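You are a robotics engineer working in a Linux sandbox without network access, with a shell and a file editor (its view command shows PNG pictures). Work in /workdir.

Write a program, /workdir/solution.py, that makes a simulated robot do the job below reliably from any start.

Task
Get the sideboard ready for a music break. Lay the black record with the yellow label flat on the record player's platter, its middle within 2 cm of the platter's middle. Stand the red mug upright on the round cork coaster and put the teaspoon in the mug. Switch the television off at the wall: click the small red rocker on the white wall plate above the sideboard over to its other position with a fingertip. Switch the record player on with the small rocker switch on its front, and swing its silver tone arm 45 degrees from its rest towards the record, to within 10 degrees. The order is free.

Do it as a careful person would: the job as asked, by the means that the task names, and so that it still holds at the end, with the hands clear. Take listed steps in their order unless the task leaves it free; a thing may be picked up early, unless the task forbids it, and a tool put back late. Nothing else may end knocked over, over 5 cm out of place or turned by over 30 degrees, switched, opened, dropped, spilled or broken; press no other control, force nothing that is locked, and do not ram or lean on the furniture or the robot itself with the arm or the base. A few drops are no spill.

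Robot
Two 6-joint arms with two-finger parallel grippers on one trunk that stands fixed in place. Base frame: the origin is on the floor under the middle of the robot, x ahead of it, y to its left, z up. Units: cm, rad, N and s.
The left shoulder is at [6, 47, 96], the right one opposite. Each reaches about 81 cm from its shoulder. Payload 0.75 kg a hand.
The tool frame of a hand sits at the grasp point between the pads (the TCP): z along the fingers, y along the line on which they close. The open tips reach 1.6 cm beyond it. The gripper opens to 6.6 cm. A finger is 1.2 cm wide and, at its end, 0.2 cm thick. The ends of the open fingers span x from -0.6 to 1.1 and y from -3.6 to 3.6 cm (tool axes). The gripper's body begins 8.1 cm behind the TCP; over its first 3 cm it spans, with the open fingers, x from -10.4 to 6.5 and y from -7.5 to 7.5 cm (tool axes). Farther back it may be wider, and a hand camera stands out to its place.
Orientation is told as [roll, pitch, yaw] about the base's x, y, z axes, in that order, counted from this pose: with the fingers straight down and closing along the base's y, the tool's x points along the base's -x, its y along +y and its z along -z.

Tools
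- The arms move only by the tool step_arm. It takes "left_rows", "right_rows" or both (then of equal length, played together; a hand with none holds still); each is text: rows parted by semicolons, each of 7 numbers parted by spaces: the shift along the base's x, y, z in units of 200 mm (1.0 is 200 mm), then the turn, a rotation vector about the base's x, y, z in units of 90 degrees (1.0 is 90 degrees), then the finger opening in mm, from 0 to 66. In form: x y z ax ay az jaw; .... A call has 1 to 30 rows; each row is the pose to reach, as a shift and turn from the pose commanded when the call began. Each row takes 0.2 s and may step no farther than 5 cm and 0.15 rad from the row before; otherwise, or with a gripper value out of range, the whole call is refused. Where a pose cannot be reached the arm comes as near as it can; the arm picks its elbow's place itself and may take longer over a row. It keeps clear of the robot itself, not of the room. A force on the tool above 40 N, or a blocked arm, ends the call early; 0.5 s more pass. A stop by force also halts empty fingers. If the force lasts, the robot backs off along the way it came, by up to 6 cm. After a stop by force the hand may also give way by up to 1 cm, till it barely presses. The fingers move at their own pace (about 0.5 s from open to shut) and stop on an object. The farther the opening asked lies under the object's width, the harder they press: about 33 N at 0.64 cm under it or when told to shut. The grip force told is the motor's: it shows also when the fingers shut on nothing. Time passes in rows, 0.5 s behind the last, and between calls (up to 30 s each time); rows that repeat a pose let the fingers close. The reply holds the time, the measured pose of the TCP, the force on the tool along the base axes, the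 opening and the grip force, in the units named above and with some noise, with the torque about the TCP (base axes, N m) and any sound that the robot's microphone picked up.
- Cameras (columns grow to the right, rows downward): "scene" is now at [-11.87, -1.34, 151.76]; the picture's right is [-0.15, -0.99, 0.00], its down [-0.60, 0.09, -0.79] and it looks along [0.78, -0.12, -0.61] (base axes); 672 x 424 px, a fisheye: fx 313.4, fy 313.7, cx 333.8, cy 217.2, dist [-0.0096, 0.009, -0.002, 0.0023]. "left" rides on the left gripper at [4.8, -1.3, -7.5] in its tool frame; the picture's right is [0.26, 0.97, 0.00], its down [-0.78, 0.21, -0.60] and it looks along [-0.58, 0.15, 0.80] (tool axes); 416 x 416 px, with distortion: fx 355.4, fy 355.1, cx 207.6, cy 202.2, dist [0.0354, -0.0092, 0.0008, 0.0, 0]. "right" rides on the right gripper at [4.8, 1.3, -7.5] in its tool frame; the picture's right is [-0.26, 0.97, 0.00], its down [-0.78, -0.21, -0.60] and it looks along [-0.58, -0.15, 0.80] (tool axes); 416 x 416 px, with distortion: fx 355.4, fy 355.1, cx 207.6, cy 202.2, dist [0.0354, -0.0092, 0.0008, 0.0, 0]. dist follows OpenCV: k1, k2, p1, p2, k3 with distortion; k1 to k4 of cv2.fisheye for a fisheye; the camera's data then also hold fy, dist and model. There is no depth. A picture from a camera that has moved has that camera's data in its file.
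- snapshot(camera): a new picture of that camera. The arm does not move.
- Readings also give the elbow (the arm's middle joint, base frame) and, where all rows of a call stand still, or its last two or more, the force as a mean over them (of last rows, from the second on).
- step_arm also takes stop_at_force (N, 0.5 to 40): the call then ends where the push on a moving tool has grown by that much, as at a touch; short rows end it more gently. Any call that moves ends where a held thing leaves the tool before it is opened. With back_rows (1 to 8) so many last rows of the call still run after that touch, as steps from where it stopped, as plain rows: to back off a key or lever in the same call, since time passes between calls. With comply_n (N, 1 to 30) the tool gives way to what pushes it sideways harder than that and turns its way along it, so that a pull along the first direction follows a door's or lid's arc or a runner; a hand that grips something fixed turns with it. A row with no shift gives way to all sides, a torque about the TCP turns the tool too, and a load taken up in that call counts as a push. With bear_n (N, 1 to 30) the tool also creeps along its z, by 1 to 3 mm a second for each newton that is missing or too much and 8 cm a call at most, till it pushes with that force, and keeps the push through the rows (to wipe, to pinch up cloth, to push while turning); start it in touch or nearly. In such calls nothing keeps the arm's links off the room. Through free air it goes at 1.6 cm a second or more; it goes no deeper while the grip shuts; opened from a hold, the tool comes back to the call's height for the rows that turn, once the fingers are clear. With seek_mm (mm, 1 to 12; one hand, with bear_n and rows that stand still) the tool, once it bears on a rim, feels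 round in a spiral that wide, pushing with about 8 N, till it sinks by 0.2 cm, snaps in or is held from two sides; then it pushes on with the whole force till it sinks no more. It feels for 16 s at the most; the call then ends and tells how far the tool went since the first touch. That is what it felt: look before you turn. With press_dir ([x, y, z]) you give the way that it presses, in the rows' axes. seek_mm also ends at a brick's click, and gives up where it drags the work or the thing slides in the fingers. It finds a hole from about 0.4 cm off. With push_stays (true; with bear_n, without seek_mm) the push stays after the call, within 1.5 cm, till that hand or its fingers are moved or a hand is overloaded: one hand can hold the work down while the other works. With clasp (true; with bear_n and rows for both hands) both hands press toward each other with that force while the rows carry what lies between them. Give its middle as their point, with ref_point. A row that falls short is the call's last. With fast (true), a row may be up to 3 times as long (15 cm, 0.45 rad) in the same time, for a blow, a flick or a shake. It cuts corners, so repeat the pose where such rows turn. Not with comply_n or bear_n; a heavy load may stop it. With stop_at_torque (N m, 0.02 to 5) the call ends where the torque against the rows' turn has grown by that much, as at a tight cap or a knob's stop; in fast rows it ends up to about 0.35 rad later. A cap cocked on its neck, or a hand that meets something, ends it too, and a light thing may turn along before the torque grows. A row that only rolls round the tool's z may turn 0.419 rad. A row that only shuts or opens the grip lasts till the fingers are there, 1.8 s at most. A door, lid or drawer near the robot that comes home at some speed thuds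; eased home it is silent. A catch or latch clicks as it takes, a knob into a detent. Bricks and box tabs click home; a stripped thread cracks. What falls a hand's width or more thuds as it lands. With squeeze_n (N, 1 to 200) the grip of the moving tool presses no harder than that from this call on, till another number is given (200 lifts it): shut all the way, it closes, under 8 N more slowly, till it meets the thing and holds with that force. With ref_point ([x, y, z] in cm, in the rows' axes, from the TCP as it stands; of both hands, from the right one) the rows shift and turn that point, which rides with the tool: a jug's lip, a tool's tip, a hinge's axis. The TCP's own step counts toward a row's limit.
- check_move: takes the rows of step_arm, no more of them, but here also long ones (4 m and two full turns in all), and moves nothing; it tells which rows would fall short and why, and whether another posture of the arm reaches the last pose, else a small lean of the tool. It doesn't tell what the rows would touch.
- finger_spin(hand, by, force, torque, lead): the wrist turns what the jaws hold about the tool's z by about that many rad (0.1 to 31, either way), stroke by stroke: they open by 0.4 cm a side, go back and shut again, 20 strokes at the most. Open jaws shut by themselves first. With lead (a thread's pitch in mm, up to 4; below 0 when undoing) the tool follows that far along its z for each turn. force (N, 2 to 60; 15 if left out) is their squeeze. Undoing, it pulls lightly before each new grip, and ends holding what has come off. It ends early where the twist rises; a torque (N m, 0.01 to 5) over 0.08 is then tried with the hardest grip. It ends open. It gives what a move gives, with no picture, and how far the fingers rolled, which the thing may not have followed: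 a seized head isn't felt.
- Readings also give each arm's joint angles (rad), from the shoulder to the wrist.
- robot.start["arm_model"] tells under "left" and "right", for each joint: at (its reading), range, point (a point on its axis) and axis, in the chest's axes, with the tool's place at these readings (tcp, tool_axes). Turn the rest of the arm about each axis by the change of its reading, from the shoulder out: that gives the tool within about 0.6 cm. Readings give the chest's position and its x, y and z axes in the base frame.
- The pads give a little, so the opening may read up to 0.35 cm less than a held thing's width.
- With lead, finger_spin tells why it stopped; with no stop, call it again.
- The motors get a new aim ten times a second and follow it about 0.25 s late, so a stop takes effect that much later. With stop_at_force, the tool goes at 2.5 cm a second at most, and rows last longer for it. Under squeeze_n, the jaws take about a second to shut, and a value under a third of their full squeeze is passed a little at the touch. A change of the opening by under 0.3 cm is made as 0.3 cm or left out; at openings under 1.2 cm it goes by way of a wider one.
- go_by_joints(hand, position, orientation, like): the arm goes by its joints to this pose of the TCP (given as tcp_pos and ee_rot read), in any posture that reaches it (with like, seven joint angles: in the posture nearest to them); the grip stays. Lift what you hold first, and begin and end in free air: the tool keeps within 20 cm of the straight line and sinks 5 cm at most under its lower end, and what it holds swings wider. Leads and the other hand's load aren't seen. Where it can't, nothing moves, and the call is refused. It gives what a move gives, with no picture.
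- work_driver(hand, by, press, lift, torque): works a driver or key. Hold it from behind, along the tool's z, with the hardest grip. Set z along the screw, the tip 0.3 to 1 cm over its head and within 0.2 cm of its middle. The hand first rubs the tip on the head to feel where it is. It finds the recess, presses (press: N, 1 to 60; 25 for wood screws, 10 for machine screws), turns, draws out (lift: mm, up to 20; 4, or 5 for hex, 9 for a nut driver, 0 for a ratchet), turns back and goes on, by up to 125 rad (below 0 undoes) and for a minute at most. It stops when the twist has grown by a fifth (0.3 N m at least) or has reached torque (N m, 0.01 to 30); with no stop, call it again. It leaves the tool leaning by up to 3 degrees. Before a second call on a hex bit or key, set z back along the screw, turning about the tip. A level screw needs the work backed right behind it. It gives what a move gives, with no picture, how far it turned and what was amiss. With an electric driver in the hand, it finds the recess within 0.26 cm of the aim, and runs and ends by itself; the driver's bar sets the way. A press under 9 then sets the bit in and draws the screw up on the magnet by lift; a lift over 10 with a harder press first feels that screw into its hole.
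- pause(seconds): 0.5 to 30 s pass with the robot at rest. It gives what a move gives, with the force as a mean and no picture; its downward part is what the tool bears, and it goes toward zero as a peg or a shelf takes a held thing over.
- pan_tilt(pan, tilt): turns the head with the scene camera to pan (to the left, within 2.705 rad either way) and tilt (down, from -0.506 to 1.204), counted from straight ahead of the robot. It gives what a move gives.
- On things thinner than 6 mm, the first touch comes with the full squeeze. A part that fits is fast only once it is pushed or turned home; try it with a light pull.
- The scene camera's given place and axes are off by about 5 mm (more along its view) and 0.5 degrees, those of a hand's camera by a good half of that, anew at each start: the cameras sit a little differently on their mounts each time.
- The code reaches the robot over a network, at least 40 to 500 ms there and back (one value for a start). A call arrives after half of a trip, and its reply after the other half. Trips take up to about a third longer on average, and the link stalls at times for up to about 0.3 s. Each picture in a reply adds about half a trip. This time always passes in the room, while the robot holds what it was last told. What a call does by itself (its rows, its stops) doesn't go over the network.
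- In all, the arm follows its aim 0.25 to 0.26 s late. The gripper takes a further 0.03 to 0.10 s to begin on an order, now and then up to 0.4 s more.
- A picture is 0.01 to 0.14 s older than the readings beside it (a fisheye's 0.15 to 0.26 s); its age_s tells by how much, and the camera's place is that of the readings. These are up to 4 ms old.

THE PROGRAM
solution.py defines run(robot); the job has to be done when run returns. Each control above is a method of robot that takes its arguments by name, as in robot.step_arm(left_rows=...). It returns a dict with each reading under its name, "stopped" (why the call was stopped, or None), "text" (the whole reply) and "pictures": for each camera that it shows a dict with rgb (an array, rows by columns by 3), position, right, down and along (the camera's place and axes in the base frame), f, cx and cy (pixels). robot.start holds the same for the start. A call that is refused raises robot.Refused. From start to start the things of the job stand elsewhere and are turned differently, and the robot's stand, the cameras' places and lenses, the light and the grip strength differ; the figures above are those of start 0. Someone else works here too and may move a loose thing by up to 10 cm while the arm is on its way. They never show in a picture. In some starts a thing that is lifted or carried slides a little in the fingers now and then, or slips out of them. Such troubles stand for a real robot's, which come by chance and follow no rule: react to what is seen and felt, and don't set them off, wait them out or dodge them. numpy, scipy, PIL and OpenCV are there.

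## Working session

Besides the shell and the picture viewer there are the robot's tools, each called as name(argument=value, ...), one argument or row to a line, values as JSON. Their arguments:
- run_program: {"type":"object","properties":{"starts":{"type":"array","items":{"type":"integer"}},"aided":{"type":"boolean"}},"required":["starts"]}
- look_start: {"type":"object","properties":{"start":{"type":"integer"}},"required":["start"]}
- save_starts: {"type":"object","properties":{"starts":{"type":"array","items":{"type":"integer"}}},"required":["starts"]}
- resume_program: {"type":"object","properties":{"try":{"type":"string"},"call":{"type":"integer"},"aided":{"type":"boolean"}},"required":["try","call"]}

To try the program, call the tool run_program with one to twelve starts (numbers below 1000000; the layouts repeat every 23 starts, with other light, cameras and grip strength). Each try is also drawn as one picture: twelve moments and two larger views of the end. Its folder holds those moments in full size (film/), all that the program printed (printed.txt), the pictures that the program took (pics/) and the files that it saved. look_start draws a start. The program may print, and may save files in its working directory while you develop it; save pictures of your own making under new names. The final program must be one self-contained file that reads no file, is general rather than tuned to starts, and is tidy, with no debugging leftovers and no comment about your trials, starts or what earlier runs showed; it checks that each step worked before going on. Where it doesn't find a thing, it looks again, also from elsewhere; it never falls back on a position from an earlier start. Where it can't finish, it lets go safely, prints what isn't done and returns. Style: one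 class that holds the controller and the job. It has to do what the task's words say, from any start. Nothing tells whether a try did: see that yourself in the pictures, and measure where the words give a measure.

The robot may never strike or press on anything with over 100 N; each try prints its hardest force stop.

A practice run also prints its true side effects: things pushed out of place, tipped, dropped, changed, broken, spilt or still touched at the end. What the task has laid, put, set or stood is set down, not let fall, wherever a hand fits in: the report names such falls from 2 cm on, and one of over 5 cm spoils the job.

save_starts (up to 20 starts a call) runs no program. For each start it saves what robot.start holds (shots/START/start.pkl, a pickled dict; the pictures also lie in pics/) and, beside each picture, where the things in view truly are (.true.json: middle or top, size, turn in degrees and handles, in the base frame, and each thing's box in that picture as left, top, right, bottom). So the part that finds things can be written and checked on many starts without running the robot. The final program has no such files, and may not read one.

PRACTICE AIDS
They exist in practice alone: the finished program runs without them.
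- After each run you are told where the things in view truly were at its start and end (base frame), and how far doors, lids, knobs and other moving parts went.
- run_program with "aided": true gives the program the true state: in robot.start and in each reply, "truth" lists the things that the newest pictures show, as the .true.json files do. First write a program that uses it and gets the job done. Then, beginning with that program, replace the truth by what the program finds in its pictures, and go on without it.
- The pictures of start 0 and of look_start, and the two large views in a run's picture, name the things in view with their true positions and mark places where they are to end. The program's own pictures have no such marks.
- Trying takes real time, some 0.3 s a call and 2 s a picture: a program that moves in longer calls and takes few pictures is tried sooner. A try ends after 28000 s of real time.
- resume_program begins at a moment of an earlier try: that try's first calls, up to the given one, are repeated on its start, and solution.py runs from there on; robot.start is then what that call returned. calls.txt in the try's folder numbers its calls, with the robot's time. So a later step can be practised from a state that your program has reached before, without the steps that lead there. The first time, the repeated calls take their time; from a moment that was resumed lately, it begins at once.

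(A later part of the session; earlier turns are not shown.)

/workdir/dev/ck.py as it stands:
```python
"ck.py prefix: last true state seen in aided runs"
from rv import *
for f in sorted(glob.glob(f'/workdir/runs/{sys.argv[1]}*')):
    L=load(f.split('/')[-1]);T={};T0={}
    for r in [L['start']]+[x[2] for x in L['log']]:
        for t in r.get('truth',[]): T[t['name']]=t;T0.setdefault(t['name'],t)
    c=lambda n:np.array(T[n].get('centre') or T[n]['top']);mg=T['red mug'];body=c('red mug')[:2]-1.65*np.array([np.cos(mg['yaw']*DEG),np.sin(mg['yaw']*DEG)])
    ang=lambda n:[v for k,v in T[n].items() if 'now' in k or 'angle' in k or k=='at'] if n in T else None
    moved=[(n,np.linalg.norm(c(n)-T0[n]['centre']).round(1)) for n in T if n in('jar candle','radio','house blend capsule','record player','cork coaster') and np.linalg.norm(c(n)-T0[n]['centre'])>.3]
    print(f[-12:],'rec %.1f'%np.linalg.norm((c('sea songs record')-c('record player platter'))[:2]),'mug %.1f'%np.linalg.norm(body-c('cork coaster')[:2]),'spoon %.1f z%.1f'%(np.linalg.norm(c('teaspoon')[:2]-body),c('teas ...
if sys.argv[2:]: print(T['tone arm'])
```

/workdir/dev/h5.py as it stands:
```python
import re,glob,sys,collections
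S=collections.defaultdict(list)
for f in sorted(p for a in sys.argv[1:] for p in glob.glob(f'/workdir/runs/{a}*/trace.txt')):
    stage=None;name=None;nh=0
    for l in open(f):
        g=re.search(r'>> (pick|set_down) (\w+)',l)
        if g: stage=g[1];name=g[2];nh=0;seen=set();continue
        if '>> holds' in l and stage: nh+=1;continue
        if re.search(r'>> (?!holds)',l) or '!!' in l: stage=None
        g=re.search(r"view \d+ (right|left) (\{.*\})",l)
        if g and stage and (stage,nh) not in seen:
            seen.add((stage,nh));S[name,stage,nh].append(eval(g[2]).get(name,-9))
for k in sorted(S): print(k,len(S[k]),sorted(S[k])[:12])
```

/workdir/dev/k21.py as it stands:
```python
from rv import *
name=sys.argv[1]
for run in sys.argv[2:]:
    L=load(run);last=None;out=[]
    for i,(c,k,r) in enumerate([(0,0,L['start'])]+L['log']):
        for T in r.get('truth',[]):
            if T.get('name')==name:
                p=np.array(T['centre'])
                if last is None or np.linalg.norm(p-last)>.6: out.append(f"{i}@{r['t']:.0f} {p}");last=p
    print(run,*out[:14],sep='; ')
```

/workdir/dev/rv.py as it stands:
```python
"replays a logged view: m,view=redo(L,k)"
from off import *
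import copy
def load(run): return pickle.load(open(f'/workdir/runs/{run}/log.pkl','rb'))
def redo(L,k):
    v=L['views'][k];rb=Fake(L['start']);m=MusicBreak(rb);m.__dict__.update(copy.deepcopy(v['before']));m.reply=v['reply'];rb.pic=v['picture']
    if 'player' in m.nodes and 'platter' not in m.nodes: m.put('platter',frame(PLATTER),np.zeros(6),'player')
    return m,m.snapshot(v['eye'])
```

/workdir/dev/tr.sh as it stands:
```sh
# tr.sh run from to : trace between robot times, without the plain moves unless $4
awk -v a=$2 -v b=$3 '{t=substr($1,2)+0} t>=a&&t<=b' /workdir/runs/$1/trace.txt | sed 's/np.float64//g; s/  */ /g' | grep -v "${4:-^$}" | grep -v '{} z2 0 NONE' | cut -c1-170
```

```bash
cd /workdir/dev && export OMP_NUM_THREADS=1 OPENBLAS_NUM_THREADS=1; sh tr.sh 017_start215 88 110 'match\|glide err' | cut -c1-130 | tail -18; python3 k21.py 'red mug' 017_start215;  sh tr.sh 017_start220 130 150 'match\|glide err' | cut -c1-130 | tail -18; python3 k21.py 'teaspoon' 017_start220
```

```text
[98] view 20 right {'mug': 0.76} z2 1 ok
[99] 37 step r [ 41.49 -38.97 84.07] jaw 3.56 F [14.3, 3.7, -4.3] 
[100] 38 step r [ 42.02 -39.86 80.76] jaw 3.56 F [3.8, 2.0, 6.2] 
[102] 39 step r [ 42.2 -39.85 77.22] jaw 3.56 F [2.1, 1.3, 6.6] 
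[103] 40 step r [ 42.17 -39.86 77.14] jaw 3.56 F [7.5, 2.2, -2.9] 
[104] 41 step r [ 42.2 -39.78 77.15] jaw 0.0 F [9.2, 2.5, -4.1] 
[106] 42 step r [ 42.22 -39.87 80.14] jaw 0.0 F [-4.0, -0.8, -9.7] 
[106] >> holds right
[106] << holds False
[106] !! RuntimeError('the mug is not in the fingers')
[106] >> holds right
[106] << holds False
[107] 43 step r [ 42.31 -39.83 80.34] jaw 3.4 F [0.3, 0.4, -7.5] 
[109] 44 step r [ 41.83 -39.69 88.46] jaw 3.4 F [-1.4, -0.7, -9.2] 
[110] 45 step r [ 41.82 -39.65 88.55] jaw 6.6 F [-1.4, -1.4, -9.9] 
[110] >> stand_mug
[110] >> inspect mug
[110] >> search mug
017_start215; 0@0 [ 41.3 -42.5  73.5]; 37@99 [ 41.9 -49.   73.5]; 55@138 [ 41.4 -49.4  76.1]; 56@145 [ 36.4 -49.4  87.8]; 57@146 [ 47.3 -37.   95.9]; 58@148 [ 53.8 -15.6  76.4]; 59@151 [ 53.7 -15.4  75.3]; 61@153 [ 54.1 -15.4  74.2]
[134] view 26 right {'spoon': 0.77} z2 1 ok
[134] find 26 spoon True score 0.90 [ 45.28 -25.3 69. ] -152
[134] >> pick spoon right
[140] 59 go_b r [ 48.84 -23.37 75.5 ] jaw 6.57 F [-12.4, -6.9, 4.3] 
[140] view 27 right {'spoon': 1.0} z2 1 ok
[141] 60 step r [ 48.96 -23.35 75.61] jaw 3.16 F [-12.2, -7.4, 4.2] 
[143] 61 step r [ 49.32 -23.25 72.2 ] jaw 3.16 F [-8.1, -3.7, 5.3] 
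[143] 62 step r [ 48.99 -23.54 71.78] jaw 3.16 F [4.0, 1.7, 3.8] 
[145] 63 step r [ 49.06 -23.52 70.73] jaw 3.15 F [-15.3, -9.9, 11.5] 
[146] 64 step r [ 49.07 -23.51 70.74] jaw 3.15 F [-5.0, -4.2, 0.1] 
[147] 65 step r [ 49.08 -23.44 70.75] jaw 0.0 F [11.2, 6.2, 0.5] 
[148] 66 step r [ 48.88 -23.3 73.4 ] jaw 0.0 F [14.6, 6.6, -9.9] 
[148] >> holds right
[148] << holds False
[148] !! RuntimeError('the spoon is not in the fingers')
[148] >> holds right
[148] << holds False
[149] 67 step r [ 48.83 -23.28 73.43] jaw 2.6 F [14.1, 6.7, -9.0] 
017_start220; 0@0 [ 45.4 -24.9  69.3]; 60@141 [ 41.5 -28.5  69.3]; 81@180 [ 40.8 -29.2  71.9]; 82@188 [55.9 -8.4 77.6]; 83@191 [ 56.9 -10.4  88.6]; 85@197 [ 64.1 -12.9  82.1]; 86@198 [ 63.6 -13.   81.3]; 88@202 [ 63.8 -12.7  77.4]; 89@203 [ 64.1 -11.6  76.2]
```

run_program(
  starts=[217,221,222,223,224,226,227,228,229,230,231,234],
  aided=true,
)

```text
start 217: the program ran to its end; ended at 334 s after 166 calls; force stops 0; side effects: none; picture: runs/018_start217/film.png
truly, at the start (base frame, cm): sea songs record middle [60.0, -31.0, 78.1], turned 90.0 degrees; record player platter top [52.4, 16.0, 76.4], turned 90.0 degrees; red mug middle [38.3, -47.8, 73.5], turned -85.0 degrees; cork coaster middle [62.8, -12.9, 69.3], turned -135.0 degrees; teaspoon middle [47.6, -24.4, 69.3], turned 179.0 degrees; record player switch middle [38.9, 0.0, 72.4], turned to -12.0 degrees (shut -12.0, open 12.0); tone arm middle [50.9, 0.0, 77.7], turned to 0.0 degrees (shut 0.0, open 55.0); platter middle [52.4, 16.0, 75.8], turned to 0.0 degrees (shut 0.0, open 360.0); record player middle [52.4, 12.0, 72.9], turned -90.0 degrees; jar candle middle [60.0, -31.0, 73.5], turned 90.0 degrees
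truly, at the end (base frame, cm): sea songs record middle [52.1, 15.1, 76.5], turned -158.0 degrees; record player platter top [52.4, 16.0, 76.4], turned 138.0 degrees; red mug middle [63.9, -13.2, 74.1], turned -16.0 degrees; cork coaster middle [62.8, -12.9, 69.3], turned -135.0 degrees; record player switch middle [38.9, 0.0, 72.4], turned to 12.0 degrees (shut -12.0, open 12.0); tone arm middle [53.9, 7.1, 77.7], turned to 45.2 degrees (shut 0.0, open 55.0); television button middle [70.9, -64.0, 110.5], slid to -0.0 (shut 0.0, open 0.2); volume dial middle [47.4, -59.0, 73.5], turned to 0.0 degrees (shut 0.0, open 240.0); tuning dial middle [47.4, -65.0, 73.5], turned to 0.0 degrees (shut 0.0, open 270.0); house blend capsule middle [40.0, -58.0, 70.3], turned 90.0 degrees; radio middle [54.4, -56.0, 85.5], turned -90.0 degrees
truly, parts that move: record player switch turns from -12 (shut) to 12 (open) degrees: -12 at the start, -12 to 12 on the way, 12 at the end; tone arm turns from 0 (shut) to 55 (open) degrees: 0 at the start, 0 to 45.2 on the way, 45.2 at the end; platter turns from 0 (shut) to 360 (open) degrees: 0 at the start, -2301.8 to 0.6 on the way, -2301.8 at the end; volume dial turns from 0 (shut) to 240 (open) degrees: 0 at the start, 0 to 0 on the way, 0 at the end; tuning dial turns from 0 (shut) to 270 (open) degrees: 0 at the start, 0 to 0 on the way, 0 at the end; television button slides from 0 (shut) to 2 (open) mm: -0 at the start, -0 to -0 on the way, -0 at the end; left games cupboard door turns from 0 (shut) to 95 (open) degrees: 0 at the start, 0 to 0 on the way, 0 at the end; record drawer slides from 0 (shut) to 300 (open) mm: 0 at the start, 0 to 0 on the way, 0 at the end

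start 221: the program ran to its end; ended at 301 s after 168 calls; force stops 0; side effects: none; picture: runs/018_start221/film.png
truly, at the start (base frame, cm): sea songs record middle [60.0, -31.0, 78.1], turned 90.0 degrees; record player platter top [52.4, 16.0, 76.4], turned 90.0 degrees; red mug middle [39.6, -43.2, 73.5], turned -21.0 degrees; cork coaster middle [61.7, -17.4, 69.3], turned 122.0 degrees; teaspoon middle [48.1, -16.0, 69.3], turned -174.0 degrees; television fused spur switch middle [75.4, -29.3, 96.8], turned to 12.0 degrees (shut -12.0, open 12.0); record player switch middle [38.9, 0.0, 72.4], turned to -12.0 degrees (shut -12.0, open 12.0); tone arm middle [50.9, 0.0, 77.7], turned to 0.0 degrees (shut 0.0, open 55.0); platter middle [52.4, 16.0, 75.8], turned to 0.0 degrees (shut 0.0, open 360.0); jar candle middle [60.0, -31.0, 73.5], turned 90.0 degrees; radio middle [54.4, -56.0, 85.5], turned -90.0 degrees; record player middle [52.4, 12.0, 72.9], turned -90.0 degrees; volume dial middle [47.4, -59.0, 73.5], turned to 0.0 degrees (shut 0.0, open 240.0); house blend capsule middle [40.0, -58.0, 70.3], turned 90.0 degrees
truly, at the end (base frame, cm): sea songs record middle [52.5, 16.4, 76.5], turned 83.0 degrees; record player platter top [52.4, 16.0, 76.4], turned 22.0 degrees; red mug middle [62.7, -18.7, 74.1], turned -36.0 degrees; cork coaster middle [61.7, -17.4, 69.3], turned 122.0 degrees; teaspoon middle [62.8, -16.5, 76.1], turned 133.0 degrees; television fused spur switch middle [75.4, -29.3, 96.8], turned to -12.0 degrees (shut -12.0, open 12.0); record player switch middle [38.9, 0.0, 72.4], turned to 12.0 degrees (shut -12.0, open 12.0); tone arm middle [53.9, 7.1, 77.7], turned to 45.1 degrees (shut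 0.0, open 55.0); television button middle [70.9, -64.0, 110.5], slid to -0.0 (shut 0.0, open 0.2); volume dial middle [47.4, -59.0, 73.5], turned to 0.0 degrees (shut 0.0, open 240.0); tuning dial middle [47.4, -65.0, 73.5], turned to 0.0 degrees (shut 0.0, open 270.0); house blend capsule middle [40.0, -58.0, 70.3], turned 90.0 degrees; radio middle [54.4, -56.0, 85.5], turned -90.0 degrees
truly, parts that move: television fused spur switch turns from -12 (shut) to 12 (open) degrees: 12 at the start, -12 to 12 on the way, -12 at the end; record player switch turns from -12 (shut) to 12 (open) degrees: -12 at the start, -12 to 12 on the way, 12 at the end; tone arm turns from 0 (shut) to 55 (open) degrees: 0 at the start, 0 to 45.1 on the way, 45.1 at the end; platter turns from 0 (shut) to 360 (open) degrees: 0 at the start, -2209.9 to 5.8 on the way, -2209.9 at the end; volume dial turns from 0 (shut) to 240 (open) degrees: 0 at the start, 0 to 0 on the way, 0 at the end; tuning dial turns from 0 (shut) to 270 (open) degrees: 0 at the start, 0 to 0 on the way, 0 at the end; television button slides from 0 (shut) to 2 (open) mm: -0 at the start, -0 to -0 on the way, -0 at the end; right games cupboard door turns from 0 (shut) to 95 (open) degrees: 0 at the start, 0 to 0 on the way, 0 at the end

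start 222: the program ran to its end; ended at 319 s after 181 calls; force stops 0; side effects: none; picture: runs/018_start222/film.png
truly, at the start (base frame, cm): sea songs record middle [65.0, -31.0, 78.1], turned 90.0 degrees; record player platter top [57.4, 16.0, 76.4], turned 90.0 degrees; red mug middle [46.1, -46.2, 73.5], turned -166.0 degrees; cork coaster middle [63.1, -12.6, 69.3], turned 7.0 degrees; teaspoon middle [43.0, -31.4, 69.3], turned -151.0 degrees; television fused spur switch middle [80.4, -29.3, 96.8], turned to 12.0 degrees (shut -12.0, open 12.0); record player switch middle [43.9, 0.0, 72.4], turned to -12.0 degrees (shut -12.0, open 12.0); tone arm middle [55.9, 0.0, 77.7], turned to 0.0 degrees (shut 0.0, open 55.0); platter middle [57.4, 16.0, 75.8], turned to 0.0 degrees (shut 0.0, open 360.0); record player middle [57.4, 12.0, 72.9], turned -90.0 degrees
truly, at the end (base frame, cm): sea songs record middle [58.5, 16.0, 76.5], turned -53.0 degrees; record player platter top [57.4, 16.0, 76.4], turned -123.0 degrees; red mug middle [61.5, -13.0, 74.1], turned -171.0 degrees; cork coaster middle [63.2, -12.6, 69.3], turned 7.0 degrees; teaspoon middle [63.7, -10.8, 76.1], turned 154.0 degrees; record player switch middle [43.9, 0.0, 72.4], turned to 12.0 degrees (shut -12.0, open 12.0); tone arm middle [59.0, 7.1, 77.7], turned to 45.8 degrees (shut 0.0, open 55.0); house blend capsule middle [45.0, -58.0, 70.3], turned 90.0 degrees; volume dial middle [52.4, -59.0, 73.5], turned to 0.0 degrees (shut 0.0, open 240.0); tuning dial middle [52.4, -65.0, 73.5], turned to 0.0 degrees (shut 0.0, open 270.0)
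truly, parts that move: television fused spur switch turns from -12 (shut) to 12 (open) degrees: 12 at the start, -12 to 12 on the way, -12 at the end; record player switch turns from -12 (shut) to 12 (open) degrees: -12 at the start, -12 to 12 on the way, 12 at the end; tone arm turns from 0 (shut) to 55 (open) degrees: 0 at the start, 0 to 45.8 on the way, 45.8 at the end; platter turns from 0 (shut) to 360 (open) degrees: 0 at the start, -4170.4 to 2.5 on the way, -4170.4 at the end; volume dial turns from 0 (shut) to 240 (open) degrees: 0 at the start, 0 to 0 on the way, 0 at the end; tuning dial turns from 0 (shut) to 270 (open) degrees: 0 at the start, 0 to 0 on the way, 0 at the end; left games cupboard door turns from 0 (shut) to 95 (open) degrees: 0 at the start, 0 to 0 on the way, 0 at the end; record drawer slides from 0 (shut) to 300 (open) mm: 0 at the start, 0 to 0 on the way, 0 at the end
Trouble: cannot make out how the player rocker stands

start 223: the program ran to its end; ended at 508 s after 311 calls; force stops 0; side effects: none; picture: runs/018_start223/film.png
truly, at the start (base frame, cm): sea songs record middle [60.0, -31.0, 78.1], turned 90.0 degrees; record player platter top [52.4, 16.0, 76.4], turned 90.0 degrees; red mug middle [38.1, -47.0, 73.5], turned -98.0 degrees; cork coaster middle [56.4, -16.7, 69.3], turned -161.0 degrees; teaspoon middle [46.1, -27.2, 69.3], turned 13.0 degrees; television fused spur switch middle [75.4, -29.3, 96.8], turned to 12.0 degrees (shut -12.0, open 12.0); record player switch middle [38.9, 0.0, 72.4], turned to -12.0 degrees (shut -12.0, open 12.0); tone arm middle [50.9, 0.0, 77.7], turned to 0.0 degrees (shut 0.0, open 55.0); platter middle [52.4, 16.0, 75.8], turned to 0.0 degrees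 (shut 0.0, open 360.0); record player middle [52.4, 12.0, 72.9], turned -90.0 degrees
truly, at the end (base frame, cm): sea songs record middle [53.2, 15.9, 76.5], turned -42.0 degrees; record player platter top [52.4, 16.0, 76.4], turned -106.0 degrees; red mug middle [57.3, -17.3, 74.1], turned -23.0 degrees; cork coaster middle [56.4, -16.7, 69.3], turned -161.0 degrees; teaspoon middle [62.6, -17.3, 74.5], turned -108.0 degrees; record player switch middle [38.9, 0.0, 72.4], turned to 12.0 degrees (shut -12.0, open 12.0); tone arm middle [53.9, 7.0, 77.7], turned to 45.0 degrees (shut 0.0, open 55.0); television button middle [70.9, -64.0, 110.5], slid to -0.0 (shut 0.0, open 0.2); volume dial middle [47.4, -59.0, 73.5], turned to 0.0 degrees (shut 0.0, open 240.0); house blend capsule middle [40.0, -58.0, 70.3], turned 90.0 degrees; tuning dial middle [47.4, -65.0, 73.5], turned to 0.0 degrees (shut 0.0, open 270.0); radio middle [54.4, -56.0, 85.5], turned -90.0 degrees
truly, parts that move: television fused spur switch turns from -12 (shut) to 12 (open) degrees: 12 at the start, -12 to 12 on the way, -12 at the end; record player switch turns from -12 (shut) to 12 (open) degrees: -12 at the start, -12 to 12 on the way, 12 at the end; tone arm turns from 0 (shut) to 55 (open) degrees: 0 at the start, 0 to 45 on the way, 45 at the end; platter turns from 0 (shut) to 360 (open) degrees: 0 at the start, -2131.9 to 2.9 on the way, -2131.9 at the end; volume dial turns from 0 (shut) to 240 (open) degrees: 0 at the start, 0 to 0 on the way, 0 at the end; tuning dial turns from 0 (shut) to 270 (open) degrees: 0 at the start, 0 to 0 on the way, 0 at the end; television button slides from 0 (shut) to 2 (open) mm: -0 at the start, -0 to -0 on the way, -0 at the end; left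 games cupboard door turns from 0 (shut) to 95 (open) degrees: 0 at the start, 0 to 0 on the way, 0 at the end
Trouble: the mug does not sit in the fingers
Trouble: cannot find the spoon
Trouble: cannot find the spoon
Trouble: cannot find the spoon

start 224: the program ran to its end; ended at 324 s after 180 calls; force stops 0; side effects: none; picture: runs/018_start224/film.png
truly, at the start (base frame, cm): sea songs record middle [60.0, -26.0, 78.1], turned 90.0 degrees; record player platter top [52.4, 21.0, 76.4], turned 90.0 degrees; red mug middle [39.8, -32.9, 73.5], turned -42.0 degrees; cork coaster middle [65.1, -12.8, 69.3], turned -151.0 degrees; teaspoon middle [46.5, -16.3, 69.3], turned -128.0 degrees; television fused spur switch middle [75.4, -24.3, 96.8], turned to 12.0 degrees (shut -12.0, open 12.0); record player switch middle [38.9, 5.0, 72.4], turned to -12.0 degrees (shut -12.0, open 12.0); tone arm middle [50.9, 5.0, 77.7], turned to 0.0 degrees (shut 0.0, open 55.0); platter middle [52.4, 21.0, 75.8], turned to 0.0 degrees (shut 0.0, open 360.0); jar candle middle [60.0, -26.0, 73.5], turned 90.0 degrees
truly, at the end (base frame, cm): sea songs record middle [52.5, 21.0, 76.5], turned -117.0 degrees; record player platter top [52.4, 21.0, 76.4], turned 175.0 degrees; red mug middle [64.2, -14.8, 74.1], turned -110.0 degrees; cork coaster middle [65.1, -12.8, 69.3], turned -151.0 degrees; teaspoon middle [66.2, -12.1, 76.1], turned 130.0 degrees; record player switch middle [38.9, 5.0, 72.4], turned to 12.0 degrees (shut -12.0, open 12.0); tone arm middle [53.6, 11.8, 77.7], turned to 43.0 degrees (shut 0.0, open 55.0); television button middle [70.9, -59.0, 110.5], slid to -0.0 (shut 0.0, open 0.2); tuning dial middle [47.4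, -60.0, 73.5], turned to 0.0 degrees (shut 0.0, open 270.0); volume dial middle [47.4, -54.0, 73.5], turned to 0.0 degrees (shut 0.0, open 240.0); house blend capsule middle [40.0, -53.0, 70.3], turned 90.0 degrees; radio middle [54.4, -51.0, 85.5], turned -90.0 degrees
truly, parts that move: television fused spur switch turns from -12 (shut) to 12 (open) degrees: 12 at the start, -12 to 12 on the way, -12 at the end; record player switch turns from -12 (shut) to 12 (open) degrees: -12 at the start, -12 to 12 on the way, 12 at the end; tone arm turns from 0 (shut) to 55 (open) degrees: 0 at the start, 0 to 45.5 on the way, 43 at the end; platter turns from 0 (shut) to 360 (open) degrees: 0 at the start, -2732 to 4.7 on the way, -2732 at the end; tuning dial turns from 0 (shut) to 270 (open) degrees: 0 at the start, 0 to 0 on the way, 0 at the end; volume dial turns from 0 (shut) to 240 (open) degrees: 0 at the start, 0 to 0 on the way, 0 at the end; television button slides from 0 (shut) to 2 (open) mm: -0 at the start, -0 to -0 on the way, -0 at the end; left games cupboard door turns from 0 (shut) to 95 (open) degrees: 0 at the start, 0 to 0 on the way, 0 at the end

start 226: the program ran to its end; ended at 346 s after 180 calls; force stops 0; side effects: none; picture: runs/018_start226/film.png
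truly, at the start (base frame, cm): sea songs record middle [60.0, -31.0, 78.1], turned 90.0 degrees; record player platter top [52.4, 16.0, 76.4], turned 90.0 degrees; red mug middle [40.3, -43.9, 73.5], turned -121.0 degrees; cork coaster middle [62.7, -18.1, 69.3], turned 73.0 degrees; teaspoon middle [40.3, -16.5, 69.3], turned 14.0 degrees; television fused spur switch middle [75.4, -29.3, 96.8], turned to 12.0 degrees (shut -12.0, open 12.0); record player switch middle [38.9, 0.0, 72.4], turned to -12.0 degrees (shut -12.0, open 12.0); tone arm middle [50.9, 0.0, 77.7], turned to 0.0 degrees (shut 0.0, open 55.0); platter middle [52.4, 16.0, 75.8], turned to 0.0 degrees (shut 0.0, open 360.0); record player middle [52.4, 12.0, 72.9], turned -90.0 degrees
truly, at the end (base frame, cm): sea songs record middle [52.0, 16.2, 76.5], turned 71.0 degrees; record player platter top [52.4, 16.0, 76.4], turned 13.0 degrees; red mug middle [62.2, -19.2, 74.1], turned -130.0 degrees; cork coaster middle [62.8, -18.1, 69.3], turned 73.0 degrees; teaspoon middle [65.1, -18.2, 76.1], turned 83.0 degrees; television fused spur switch middle [75.4, -29.3, 96.8], turned to -12.0 degrees (shut -12.0, open 12.0); record player switch middle [38.9, 0.0, 72.4], turned to 12.0 degrees (shut -12.0, open 12.0); tone arm middle [53.7, 6.9, 77.7], turned to 44.0 degrees (shut 0.0, open 55.0); television button middle [70.9, -64.0, 110.5], slid to -0.0 (shut 0.0, open 0.2); volume dial middle [47.4, -59.0, 73.5], turned to 0.0 degrees (shut 0.0, open 240.0); tuning dial middle [47.4, -65.0, 73.5], turned to 0.0 degrees (shut 0.0, open 270.0); house blend capsule middle [40.0, -58.0, 70.3], turned 90.0 degrees; radio middle [54.4, -56.0, 85.5], turned -90.0 degrees
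truly, parts that move: television fused spur switch turns from -12 (shut) to 12 (open) degrees: 12 at the start, -12 to 12 on the way, -12 at the end; record player switch turns from -12 (shut) to 12 (open) degrees: -12 at the start, -12 to 12 on the way, 12 at the end; tone arm turns from 0 (shut) to 55 (open) degrees: 0 at the start, 0 to 44 on the way, 44 at the end; platter turns from 0 (shut) to 360 (open) degrees: 0 at the start, -2157.4 to 3.1 on the way, -2157.4 at the end; volume dial turns from 0 (shut) to 240 (open) degrees: 0 at the start, 0 to 0 on the way, 0 at the end; tuning dial turns from 0 (shut) to 270 (open) degrees: 0 at the start, 0 to 0 on the way, 0 at the end; television button slides from 0 (shut) to 2 (open) mm: -0 at the start, -0 to -0 on the way, -0 at the end; left games cupboard door turns from 0 (shut) to 95 (open) degrees: 0 at the start, 0 to 0 on the way, 0 at the end

start 227: the program ran to its end; ended at 326 s after 175 calls; force stops 1, the hardest at 40 N; side effects: none; picture: runs/018_start227/film.png
truly, at the start (base frame, cm): sea songs record middle [65.0, -31.0, 78.1], turned 90.0 degrees; record player platter top [57.4, 16.0, 76.4], turned 90.0 degrees; red mug middle [45.6, -38.8, 73.5], turned 104.0 degrees; cork coaster middle [59.4, -18.6, 69.3], turned -70.0 degrees; teaspoon middle [44.7, -22.4, 69.3], turned 142.0 degrees; television fused spur switch middle [80.4, -29.3, 96.8], turned to 12.0 degrees (shut -12.0, open 12.0); record player switch middle [43.9, 0.0, 72.4], turned to -12.0 degrees (shut -12.0, open 12.0); tone arm middle [55.9, 0.0, 77.7], turned to 0.0 degrees (shut 0.0, open 55.0); jar candle middle [65.0, -31.0, 73.5], turned 90.0 degrees; radio middle [59.4, -56.0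, 85.5], turned -90.0 degrees; platter middle [57.4, 16.0, 75.8], turned to 0.0 degrees (shut 0.0, open 360.0); volume dial middle [52.4, -59.0, 73.5], turned to 0.0 degrees (shut 0.0, open 240.0); house blend capsule middle [45.0, -58.0, 70.3], turned 90.0 degrees; record player middle [57.4, 12.0, 72.9], turned -90.0 degrees
truly, at the end (base frame, cm): sea songs record middle [58.1, 16.0, 76.5], turned -30.0 degrees; record player platter top [57.4, 16.0, 76.4], turned -96.0 degrees; red mug middle [58.6, -16.8, 74.1], turned 107.0 degrees; cork coaster middle [59.4, -18.6, 69.3], turned -70.0 degrees; record player switch middle [43.9, 0.0, 72.4], turned to 12.0 degrees (shut -12.0, open 12.0); tone arm middle [58.9, 7.1, 77.7], turned to 45.3 degrees (shut 0.0, open 55.0); house blend capsule middle [45.0, -58.0, 70.3], turned 90.0 degrees; volume dial middle [52.4, -59.0, 73.5], turned to 0.0 degrees (shut 0.0, open 240.0); tuning dial middle [52.4, -65.0, 73.5], turned to 0.0 degrees (shut 0.0, open 270.0)
truly, parts that move: television fused spur switch turns from -12 (shut) to 12 (open) degrees: 12 at the start, -12 to 12 on the way, -12 at the end; record player switch turns from -12 (shut) to 12 (open) degrees: -12 at the start, -12 to 12 on the way, 12 at the end; tone arm turns from 0 (shut) to 55 (open) degrees: 0 at the start, 0 to 45.3 on the way, 45.3 at the end; platter turns from 0 (shut) to 360 (open) degrees: 0 at the start, -3120.7 to 3.5 on the way, -3120.7 at the end; volume dial turns from 0 (shut) to 240 (open) degrees: 0 at the start, 0 to 0 on the way, 0 at the end; tuning dial turns from 0 (shut) to 270 (open) degrees: 0 at the start, 0 to 0 on the way, 0 at the end; left games cupboard door turns from 0 (shut) to 95 (open) degrees: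 0 at the start, 0 to 0 on the way, 0 at the end; record drawer slides from 0 (shut) to 300 (open) mm: 0 at the start, 0 to 0 on the way, 0 at the end

start 228: the program ran to its end; ended at 364 s after 212 calls; force stops 2, the hardest at 40 N; side effects: none; picture: runs/018_start228/film.png
truly, at the start (base frame, cm): sea songs record middle [60.0, -26.0, 78.1], turned 90.0 degrees; record player platter top [52.4, 21.0, 76.4], turned 90.0 degrees; red mug middle [39.4, -40.4, 73.5], turned -47.0 degrees; cork coaster middle [59.7, -14.9, 69.3], turned -176.0 degrees; teaspoon middle [44.6, -20.7, 69.3], turned -137.0 degrees; television fused spur switch middle [75.4, -24.3, 96.8], turned to 12.0 degrees (shut -12.0, open 12.0); record player switch middle [38.9, 5.0, 72.4], turned to -12.0 degrees (shut -12.0, open 12.0); tone arm middle [50.9, 5.0, 77.7], turned to 0.0 degrees (shut 0.0, open 55.0); platter middle [52.4, 21.0, 75.8], turned to 0.0 degrees (shut 0.0, open 360.0); record player middle [52.4, 17.0, 72.9], turned -90.0 degrees
truly, at the end (base frame, cm): sea songs record middle [52.3, 21.2, 76.5], turned 39.0 degrees; record player platter top [52.4, 21.0, 76.4], turned -31.0 degrees; red mug middle [60.4, -14.2, 74.1], turned 40.0 degrees; cork coaster middle [59.7, -14.9, 69.3], turned -176.0 degrees; record player switch middle [38.9, 5.0, 72.4], turned to 12.0 degrees (shut -12.0, open 12.0); tone arm middle [53.9, 12.1, 77.7], turned to 45.4 degrees (shut 0.0, open 55.0); television button middle [70.9, -59.0, 110.5], slid to -0.0 (shut 0.0, open 0.2); tuning dial middle [47.4, -60.0, 73.5], turned to 0.0 degrees (shut 0.0, open 270.0); volume dial middle [47.4, -54.0, 73.5], turned to 0.0 degrees (shut 0.0, open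 240.0); house blend capsule middle [40.0, -53.0, 70.3], turned 90.0 degrees; radio middle [54.4, -51.0, 85.5], turned -90.0 degrees
truly, parts that move: television fused spur switch turns from -12 (shut) to 12 (open) degrees: 12 at the start, -12 to 12 on the way, -12 at the end; record player switch turns from -12 (shut) to 12 (open) degrees: -12 at the start, -12 to 12 on the way, 12 at the end; tone arm turns from 0 (shut) to 55 (open) degrees: 0 at the start, 0 to 45.4 on the way, 45.4 at the end; platter turns from 0 (shut) to 360 (open) degrees: 0 at the start, -3673.8 to 3.3 on the way, -3673.8 at the end; tuning dial turns from 0 (shut) to 270 (open) degrees: 0 at the start, 0 to 0 on the way, 0 at the end; volume dial turns from 0 (shut) to 240 (open) degrees: 0 at the start, 0 to 0 on the way, 0 at the end; television button slides from 0 (shut) to 2 (open) mm: -0 at the start, -0 to -0 on the way, -0 at the end; left games cupboard door turns from 0 (shut) to 95 (open) degrees: 0 at the start, 0 to 0 on the way, 0 at the end
Trouble: the right arm was stopped in row 4 (right hand): the force on the tool passed its limit at 40 N (the readings are from after the stop); the commanded pose is now the measured one
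Trouble: the right arm was stopped in row 3 (right hand): the force on the tool passed its limit at 40 N (the readings are from after the stop); the commanded pose is now the measured one

start 229: the program ran to its end; ended at 322 s after 175 calls; force stops 0; side effects: none; picture: runs/018_start229/film.png
truly, at the start (base frame, cm): sea songs record middle [60.0, -26.0, 78.1], turned 90.0 degrees; record player platter top [52.4, 21.0, 76.4], turned 90.0 degrees; red mug middle [40.0, -38.9, 73.5], turned 113.0 degrees; cork coaster middle [52.3, -7.4, 69.3], turned 75.0 degrees; teaspoon middle [47.3, -23.1, 69.3], turned 71.0 degrees; record player switch middle [38.9, 5.0, 72.4], turned to -12.0 degrees (shut -12.0, open 12.0); tone arm middle [50.9, 5.0, 77.7], turned to 0.0 degrees (shut 0.0, open 55.0); platter middle [52.4, 21.0, 75.8], turned to 0.0 degrees (shut 0.0, open 360.0); record player middle [52.4, 17.0, 72.9], turned -90.0 degrees; jar candle middle [60.0, -26.0, 73.5], turned 90.0 degrees
truly, at the end (base frame, cm): sea songs record middle [52.0, 20.8, 76.5], turned 166.0 degrees; record player platter top [52.4, 21.0, 76.4], turned 93.0 degrees; red mug middle [51.5, -6.3, 74.1], turned 167.0 degrees; cork coaster middle [52.4, -7.3, 69.3], turned 75.0 degrees; teaspoon middle [53.8, -4.9, 76.1], turned 156.0 degrees; record player switch middle [38.9, 5.0, 72.4], turned to 12.0 degrees (shut -12.0, open 12.0); tone arm middle [53.9, 12.1, 77.7], turned to 45.8 degrees (shut 0.0, open 55.0); television button middle [70.9, -59.0, 110.5], slid to -0.0 (shut 0.0, open 0.2); volume dial middle [47.4, -54.0, 73.5], turned to 0.0 degrees (shut 0.0, open 240.0); tuning dial middle [47.4, -60.0, 73.5], turned to 0.0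 degrees (shut 0.0, open 270.0); house blend capsule middle [40.0, -53.0, 70.3], turned 90.0 degrees; radio middle [54.4, -51.0, 85.5], turned -90.0 degrees
truly, parts that move: record player switch turns from -12 (shut) to 12 (open) degrees: -12 at the start, -12 to 12 on the way, 12 at the end; tone arm turns from 0 (shut) to 55 (open) degrees: 0 at the start, 0 to 45.8 on the way, 45.8 at the end; platter turns from 0 (shut) to 360 (open) degrees: 0 at the start, -2767.7 to 3 on the way, -2767.7 at the end; volume dial turns from 0 (shut) to 240 (open) degrees: 0 at the start, 0 to 0 on the way, 0 at the end; tuning dial turns from 0 (shut) to 270 (open) degrees: 0 at the start, 0 to 0 on the way, 0 at the end; television button slides from 0 (shut) to 2 (open) mm: -0 at the start, -0 to -0 on the way, -0 at the end; left games cupboard door turns from 0 (shut) to 95 (open) degrees: 0 at the start, 0 to 0 on the way, 0 at the end; record drawer slides from 0 (shut) to 300 (open) mm: 0 at the start, 0 to 0 on the way, 0 at the end

start 230: the program ran to its end; ended at 334 s after 194 calls; force stops 0; side effects: none; picture: runs/018_start230/film.png
truly, at the start (base frame, cm): sea songs record middle [60.0, -31.0, 78.1], turned 90.0 degrees; record player platter top [52.4, 16.0, 76.4], turned 90.0 degrees; red mug middle [40.6, -42.8, 73.5], turned -25.0 degrees; cork coaster middle [65.4, -14.0, 69.3], turned 93.0 degrees; teaspoon middle [40.6, -33.0, 69.3], turned -102.0 degrees; television fused spur switch middle [75.4, -29.3, 96.8], turned to 12.0 degrees (shut -12.0, open 12.0); record player switch middle [38.9, 0.0, 72.4], turned to -12.0 degrees (shut -12.0, open 12.0); tone arm middle [50.9, 0.0, 77.7], turned to 0.0 degrees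 (shut 0.0, open 55.0); platter middle [52.4, 16.0, 75.8], turned to 0.0 degrees (shut 0.0, open 360.0); record player middle [52.4, 12.0, 72.9], turned -90.0 degrees
truly, at the end (base frame, cm): sea songs record middle [52.7, 16.1, 76.5], turned 16.0 degrees; record player platter top [52.4, 16.0, 76.4], turned -44.0 degrees; red mug middle [64.8, -12.9, 74.1], turned 95.0 degrees; cork coaster middle [65.5, -13.8, 69.3], turned 93.0 degrees; record player switch middle [38.9, 0.0, 72.4], turned to 12.0 degrees (shut -12.0, open 12.0); tone arm middle [53.9, 7.1, 77.7], turned to 45.1 degrees (shut 0.0, open 55.0); television button middle [70.9, -64.0, 110.5], slid to -0.0 (shut 0.0, open 0.2); volume dial middle [47.4, -59.0, 73.5], turned to 0.0 degrees (shut 0.0, open 240.0); tuning dial middle [47.4, -65.0, 73.5], turned to 0.0 degrees (shut 0.0, open 270.0); house blend capsule middle [40.0, -58.0, 70.3], turned 90.0 degrees; radio middle [54.4, -56.0, 85.5], turned -90.0 degrees
truly, parts that move: television fused spur switch turns from -12 (shut) to 12 (open) degrees: 12 at the start, -12 to 12 on the way, -12 at the end; record player switch turns from -12 (shut) to 12 (open) degrees: -12 at the start, -12 to 12 on the way, 12 at the end; tone arm turns from 0 (shut) to 55 (open) degrees: 0 at the start, 0 to 45.1 on the way, 45.1 at the end; platter turns from 0 (shut) to 360 (open) degrees: 0 at the start, 0 to 3 on the way, 3 at the end; volume dial turns from 0 (shut) to 240 (open) degrees: 0 at the start, 0 to 0 on the way, 0 at the end; tuning dial turns from 0 (shut) to 270 (open) degrees: 0 at the start, 0 to 0 on the way, 0 at the end; television button slides from 0 (shut) to 2 (open) mm: -0 at the start, -0 to -0 on the way, -0 at the end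; right games cupboard door turns from 0 (shut) to 95 (open) degrees: 0 at the start, 0 to 0 on the way, 0 at the end

start 231: the program ran to its end; ended at 325 s after 201 calls; force stops 1, the hardest at 40 N; side effects: none; picture: runs/018_start231/film.png
truly, at the start (base frame, cm): sea songs record middle [65.0, -36.0, 78.1], turned 90.0 degrees; record player platter top [57.4, 11.0, 76.4], turned 90.0 degrees; red mug middle [48.8, -35.6, 73.5], turned -68.0 degrees; cork coaster middle [61.9, -19.8, 69.3], turned 51.0 degrees; teaspoon middle [45.6, -20.9, 69.3], turned -75.0 degrees; television fused spur switch middle [80.4, -34.3, 96.8], turned to 12.0 degrees (shut -12.0, open 12.0); record player switch middle [43.9, -5.0, 72.4], turned to -12.0 degrees (shut -12.0, open 12.0); tone arm middle [55.9, -5.0, 77.7], turned to 0.0 degrees (shut 0.0, open 55.0); platter middle [57.4, 11.0, 75.8], turned to 0.0 degrees (shut 0.0, open 360.0); record player middle [57.4, 7.0, 72.9], turned -90.0 degrees
truly, at the end (base frame, cm): sea songs record middle [57.4, 10.6, 76.5], turned -117.0 degrees; record player platter top [57.4, 11.0, 76.4], turned 179.0 degrees; red mug middle [63.3, -20.7, 74.1], turned -36.0 degrees; cork coaster middle [61.9, -19.8, 69.3], turned 51.0 degrees; teaspoon middle [61.9, -17.4, 76.3], turned 174.0 degrees; television fused spur switch middle [80.4, -34.3, 96.8], turned to -12.0 degrees (shut -12.0, open 12.0); tone arm middle [58.9, 2.1, 77.7], turned to 45.3 degrees (shut 0.0, open 55.0); house blend capsule middle [45.0, -63.0, 70.3], turned 90.0 degrees; volume dial middle [52.4, -64.0, 73.5], turned to 0.0 degrees (shut 0.0, open 240.0)
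truly, parts that move: television fused spur switch turns from -12 (shut) to 12 (open) degrees: 12 at the start, -12 to 12 on the way, -12 at the end; record player switch turns from -12 (shut) to 12 (open) degrees: -12 at the start, -12 to 12 on the way, 12 at the end; tone arm turns from 0 (shut) to 55 (open) degrees: 0 at the start, 0 to 45.3 on the way, 45.3 at the end; platter turns from 0 (shut) to 360 (open) degrees: 0 at the start, -1788.4 to 4.2 on the way, -1788.4 at the end; volume dial turns from 0 (shut) to 240 (open) degrees: 0 at the start, 0 to 0 on the way, 0 at the end; tuning dial turns from 0 (shut) to 270 (open) degrees: 0 at the start, 0 to 0 on the way, 0 at the end; left games cupboard door turns from 0 (shut) to 95 (open) degrees: 0 at the start, 0 to 0 on the way, 0 at the end; right games cupboard door turns from 0 (shut) to 95 (open) degrees: 0 at the start, 0 to 0 on the way, 0 at the end
Trouble: the right arm was stopped in row 1 (right hand): the force on the tool passed its limit at 40 N (the readings are from after the stop); the commanded pose is now the measured one

start 234: the program ran to its end; ended at 603 s after 306 calls; force stops 0; side effects: none; picture: runs/018_start234/film.png
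truly, at the start (base frame, cm): sea songs record middle [60.0, -31.0, 78.1], turned 90.0 degrees; record player platter top [52.4, 16.0, 76.4], turned 90.0 degrees; red mug middle [40.2, -45.8, 73.5], turned 53.0 degrees; cork coaster middle [51.6, -15.5, 69.3], turned -157.0 degrees; teaspoon middle [44.8, -27.3, 69.3], turned -113.0 degrees; television fused spur switch middle [75.4, -29.3, 96.8], turned to 12.0 degrees (shut -12.0, open 12.0); record player switch middle [38.9, 0.0, 72.4], turned to -12.0 degrees (shut -12.0, open 12.0); tone arm middle [50.9, 0.0, 77.7], turned to 0.0 degrees (shut 0.0, open 55.0); platter middle [52.4, 16.0, 75.8], turned to 0.0 degrees (shut 0.0, open 360.0); record player middle [52.4, 12.0, 72.9], turned -90.0 degrees
truly, at the end (base frame, cm): sea songs record middle [52.4, 17.0, 76.5], turned 60.0 degrees; record player platter top [52.4, 16.0, 76.4], turned -2.0 degrees; red mug middle [53.3, -14.8, 74.1], turned 24.0 degrees; cork coaster middle [51.7, -15.5, 69.3], turned -158.0 degrees; record player switch middle [38.9, 0.0, 72.4], turned to 12.0 degrees (shut -12.0, open 12.0); tone arm middle [53.9, 7.1, 77.7], turned to 45.5 degrees (shut 0.0, open 55.0); volume dial middle [47.4, -59.0, 73.5], turned to 0.0 degrees (shut 0.0, open 240.0); television button middle [70.9, -64.0, 110.5], slid to -0.0 (shut 0.0, open 0.2); house blend capsule middle [40.0, -58.0, 70.3], turned 90.0 degrees; tuning dial middle [47.4, -65.0, 73.5], turned to 0.0 degrees (shut 0.0, open 270.0); radio middle [54.4, -56.0, 85.5], turned -90.0 degrees
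truly, parts that move: television fused spur switch turns from -12 (shut) to 12 (open) degrees: 12 at the start, -12 to 12 on the way, -12 at the end; record player switch turns from -12 (shut) to 12 (open) degrees: -12 at the start, -12 to 12 on the way, 12 at the end; tone arm turns from 0 (shut) to 55 (open) degrees: 0 at the start, 0 to 45.5 on the way, 45.5 at the end; platter turns from 0 (shut) to 360 (open) degrees: 0 at the start, -3757.6 to 2.2 on the way, -3757.6 at the end; volume dial turns from 0 (shut) to 240 (open) degrees: 0 at the start, 0 to 0 on the way, 0 at the end; tuning dial turns from 0 (shut) to 270 (open) degrees: 0 at the start, 0 to 0 on the way, 0 at the end; television button slides from 0 (shut) to 2 (open) mm: -0 at the start, -0 to -0 on the way, -0 at the end; left games cupboard door turns from 0 (shut) to 95 (open) degrees: 0 at the start, 0 to 0 on the way, 0 at the end
Trouble: the mug does not sit in the fingers
Trouble: the mug does not sit in the fingers
Trouble: the mug does not sit in the fingers
Trouble: the mug does not sit in the fingers
Trouble: the mug does not sit in the fingers
Trouble: the mug does not sit in the fingers
Trouble: the mug does not sit in the fingers
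```

```bash
cd /workdir/dev && export OMP_NUM_THREADS=1 OPENBLAS_NUM_THREADS=1; python3 ck.py 018; python3 h5.py 018; python3 k21.py teaspoon 018_start223; python3 k21.py 'red mug' 018_start223; sh tr.sh 018_start223 100 290 'match\|glide err\|go_b\|in_sight\|scene\|pan_' | cut -c1-130 | head -110
```

```text
018_start217 rec 0.9 mug 0.5 spoon 1.9 z76.1 [-12.0] [12.0] [45.2] []
018_start221 rec 0.4 mug 0.5 spoon 1.9 z76.1 [-12.0] [12.0] [45.1] []
018_start222 rec 1.1 mug 0.2 spoon 2.0 z76.1 [-12.0] [12.0] [45.8] []
018_start223 rec 0.9 mug 0.6 spoon 6.8 z74.5 [-12.0] [12.0] [45.0] []
018_start224 rec 0.1 mug 0.6 spoon 1.8 z76.1 [-12.0] [12.0] [43.0] []
018_start226 rec 0.4 mug 0.5 spoon 1.9 z76.1 [-12.0] [12.0] [44.0] []
018_start227 rec 0.7 mug 0.4 spoon 1.7 z76.0 [-12.0] [12.0] [45.3] []
018_start228 rec 0.2 mug 0.7 spoon 1.8 z76.0 [-12.0] [12.0] [45.4] []
018_start229 rec 0.6 mug 0.9 spoon 1.9 z76.1 [-12.0] [12.0] [45.8] []
018_start230 rec 0.3 mug 0.9 spoon 1.8 z76.1 [-12.0] [12.0] [45.1] []
018_start231 rec 0.4 mug 0.1 spoon 2.3 z76.3 [-12.0] [12.0] [45.3] [('jar candle', np.float64(1.4))]
018_start234 rec 1.0 mug 0.1 spoon 1.9 z76.1 [-12.0] [12.0] [45.5] []
('mug', 'pick', 0) 23 [0.73, 0.74, 0.74, 0.75, 0.76, 0.77, 0.77, 0.77, 0.77, 0.77, 0.78, 0.78]
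('record', 'pick', 0) 12 [0.81, 0.94, 0.95, 0.97, 0.97, 0.98, 0.99, 0.99, 0.99, 0.99, 1.0, 1.0]
('spoon', 'pick', 0) 12 [0.65, 0.69, 0.73, 0.76, 0.76, 0.76, 0.77, 0.85, 0.98, 1.0, 1.0, 1.0]
018_start223; 0@0 [ 46.1 -27.2  69.3]; 71@165 [ 46.3 -27.3  71.6]; 72@173 [ 50.5 -20.8  84.3]; 73@176 [ 52.7 -20.2  86.3]; 74@176 [ 52.4 -20.6  85.7]; 75@182 [ 61.  -18.9  79.9]; 76@185 [ 62.6 -19.9  76.2]; 77@186 [ 62.6 -17.3  74.5]
018_start223; 0@0 [ 38.1 -47.   73.5]; 41@97 [ 37.8 -47.1  76.3]; 42@102 [ 37.9 -47.2  73.6]; 53@122 [ 37.6 -47.3  76. ]; 54@130 [ 51.4 -22.   75.9]; 55@133 [ 56.8 -17.8  76.7]; 56@136 [ 57.3 -17.7  75. ]; 57@137 [ 57.7 -17.4  75.4]; 58@138 [ 57.7 -17.5  74.2]
[102] 42 step r [ 35.71 -42.86 76.86] jaw 0.37 F [2.9, 0.6, 7.3] 
[104] 43 step r [ 35.75 -42.85 76.85] jaw 3.35 F [3.5, 1.6, 1.2] 
[107] 44 step r [ 36.28 -42.6 85.25] jaw 3.35 F [-1.3, 0.0, -10.0] 
[108] 45 step r [ 36.33 -42.53 85.35] jaw 6.56 F [0.8, -0.1, -8.8] 
[108] >> stand_mug
[108] >> inspect mug
[109] view 25 right {'mug': 0.74} z2 1 ok
[109] find 25 mug True score 0.37 [ 38.18 -46.13 69. ] 0
[109] turn 25 red 260.0 0.61
[109] >> pick mug right
[114] view 26 right {'mug': 0.77} z2 1 ok
[116] 48 step r [ 36.56 -42.74 83.71] jaw 3.56 F [-5.4, -1.0, 1.7] 
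[117] 49 step r [ 36.25 -42.96 80.62] jaw 3.56 F [3.5, 1.6, 5.5] 
[117] view 27 right {'mug': 0.71} z2 0 ok
[119] 50 step r [ 35.89 -43.09 77.21] jaw 3.56 F [3.5, 0.0, 5.4] 
[120] 51 step r [ 35.74 -43.1 77.1 ] jaw 3.56 F [4.5, 0.7, -6.6] 
[121] 52 step r [ 35.72 -43.11 77.09] jaw 0.35 F [10.0, 1.7, 1.0] 
[122] 53 step r [ 35.91 -42.97 79.67] jaw 0.35 F [-1.6, 0.3, -13.5] 
[122] >> holds right
[122] view 28 right {'mug': 0.67} z2 2 ok
[122] << holds True
[122] >> set_down mug coaster right
[130] 54 step r [ 46.44 -21.82 79.59] jaw 0.35 F [-14.5, -9.3, 0.3] 
[133] 55 step r [ 52. -19.08 80.39] jaw 0.35 F [6.2, 5.4, -10.7] 
[133] >> holds right
[133] view 29 right {'mug': 0.47} z2 1 NONE
[133] << holds True
[136] 56 step r [ 52.5 -18.98 78.63] jaw 0.35 F [-0.8, -0.3, 1.6] 
[137] 57 step r [ 52.86 -18.74 79.01] jaw 0.35 F [-0.5, -1.1, -11.9] 
[138] 58 step r [ 52.78 -18.77 77.76] jaw 0.35 F [0.5, -0.1, 3.3] 
[140] 59 step r [ 52.76 -18.77 77.73] jaw 3.45 F [-4.1, -2.8, 0.6] 
[142] 60 step r [ 52.46 -18.34 86.36] jaw 3.45 F [-1.5, -1.0, -7.2] 
[143] 61 step r [ 52.45 -18.28 86.66] jaw 6.6 F [9.9, 5.7, -6.1] 
[143] >> stand_mug
[143] >> inspect mug
[145] view 31 right {'player': 0.88, 'record': 0.47} z2 0 NONE
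[145] view 31 right {'mug': 0.83} z2 3 ok
[145] find 31 mug True score 0.38 [ 56.37 -16.61 69.6 ] 0
[145] turn 31 red 335.0 0.54
[145] view 31 right {'coaster': 0.0} z2 0 NONE
[145] view 31 right {'coaster': 0.0} z2 0 NONE
[145] view 31 right {'coaster': 0.0} z2 0 NONE
[145] find 31 coaster False score 0.14
[145] << stand_mug True
[145] >> put_spoon_in
[145] >> inspect mug
[148] view 32 right {'mug': 0.96} z2 0 ok
[148] find 32 mug True score 0.22 [ 56.14 -16.51 69.6 ] 0
[148] turn 32 red 335.0 0.51
[148] >> inspect spoon
[150] view 33 right {'spoon': 0.73} z2 1 ok
[150] find 33 spoon True score 0.83 [ 46.2 -26.95 69. ] 102
[150] >> pick spoon right
[158] view 34 right {'spoon': 0.76} z2 2 ok
[159] 66 step r [ 47.16 -32.19 75.42] jaw 3.2 F [3.9, 1.6, 3.4] 
[160] 67 step r [ 47. -31.19 72.15] jaw 3.2 F [-10.6, -4.7, 6.5] 
[160] view 35 right {'spoon': 0.79} z2 1 ok
[162] 68 step r [ 47.09 -31.19 70.93] jaw 3.12 F [-15.3, -4.9, 15.0] 
[163] 69 step r [ 47.11 -31.19 70.93] jaw 3.09 F [-10.1, -3.7, 9.9] 
[164] 70 step r [ 47.24 -31.13 70.92] jaw 1.08 F [-7.3, -2.3, 6.5] 
[165] 71 step r [ 47.1 -31.36 73.24] jaw 1.08 F [12.4, 5.0, -9.8] 
[165] >> holds right
[165] view 36 right {'spoon': 0.95} z2 1 ok
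[165] << holds True
[165] >> set_down spoon mug right
[173] 72 step r [ 51.28 -21.6 88.67] jaw 1.08 F [14.0, 12.6, -4.5] 
[176] 73 step r [ 49.85 -18.78 93.04] jaw 1.11 F [11.5, 13.6, -5.0] 
[176] 74 step r [ 49.61 -19.05 92.47] jaw 1.11 F [-0.9, -2.4, 3.1] 
[176] >> holds right
[176] view 37 right {'spoon': 0.17} z2 6 NONE
[176] << holds True
[182] 75 step r [ 56.91 -17.09 86.26] jaw 1.11 F [2.0, 3.3, 4.8] 
[185] 76 step r [ 56.9 -17.11 81.25] jaw 1.11 F [-11.7, -11.8, 6.7] 
[186] 77 step r [ 56.9 -17. 81.16] jaw 2.61 F [-5.8, -6.0, 4.8] 
[189] 78 step r [ 51.83 -14.61 86.48] jaw 2.61 F [12.5, 13.4, -8.2] 
[190] 79 step r [ 51.65 -14.71 86.42] jaw 6.6 F [6.0, 6.5, -8.4] 
[190] >> put_spoon_in
[190] >> inspect mug
[192] view 40 right {'mug': 0.75} z2 6 ok
[192] find 40 mug True score 0.33 [ 56.07 -16.41 69.6 ] 0
[192] turn 40 red 340.0 0.38
[192] turn 40 grey 164.0 0.01
[192] >> inspect mug
[194] view 41 right {'mug': 0.82} z2 3 ok
[194] find 41 mug True score 0.35 [ 56.16 -16.23 69.6 ] 0
[194] turn 41 red 340.0 0.60
[194] turn 41 grey 22.0 0.00
[194] >> inspect spoon
[194] >> search spoon
[199] find 42 spoon True score 0.27 [ 42.5 -61. 69. ] 128
[202] view 43 right {'spoon': 0.3} z2 3 NONE
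[202] view 43 right {'spoon': 0.18} z2 1 NONE
[202] find 43 spoon False score 0.16
[202] >> search spoon
[206] find 44 spoon True score 0.27 [ 42.5 -61. 69. ] 128
[210] view 45 right {'spoon': 0.21} z2 1 NONE
[210] view 45 right {'spoon': 0.21} z2 0 NONE
[210] find 45 spoon False score 0.14
[210] >> search spoon
[214] find 46 spoon True score 0.25 [ 39. -56. 69.] -60
[217] view 47 right {'spoon': 0.19} z2 0 NONE
[217] view 47 right {'spoon': 0.23} z2 1 NONE
[217] view 47 right {'spoon': 0.21} z2 1 NONE
[217] find 47 spoon False score 0.16
[217] >> search spoon
[221] find 48 spoon True score 0.24 [ 58.5 -33.5 69. ] 75
[225] view 49 right {'spoon': 0.11} z2 6 NONE
[225] view 49 right {'spoon': 0.13} z2 1 NONE
[225] view 49 right {'spoon': 0.0} z2 0 NONE
[225] find 49 spoon False score 0.15
```

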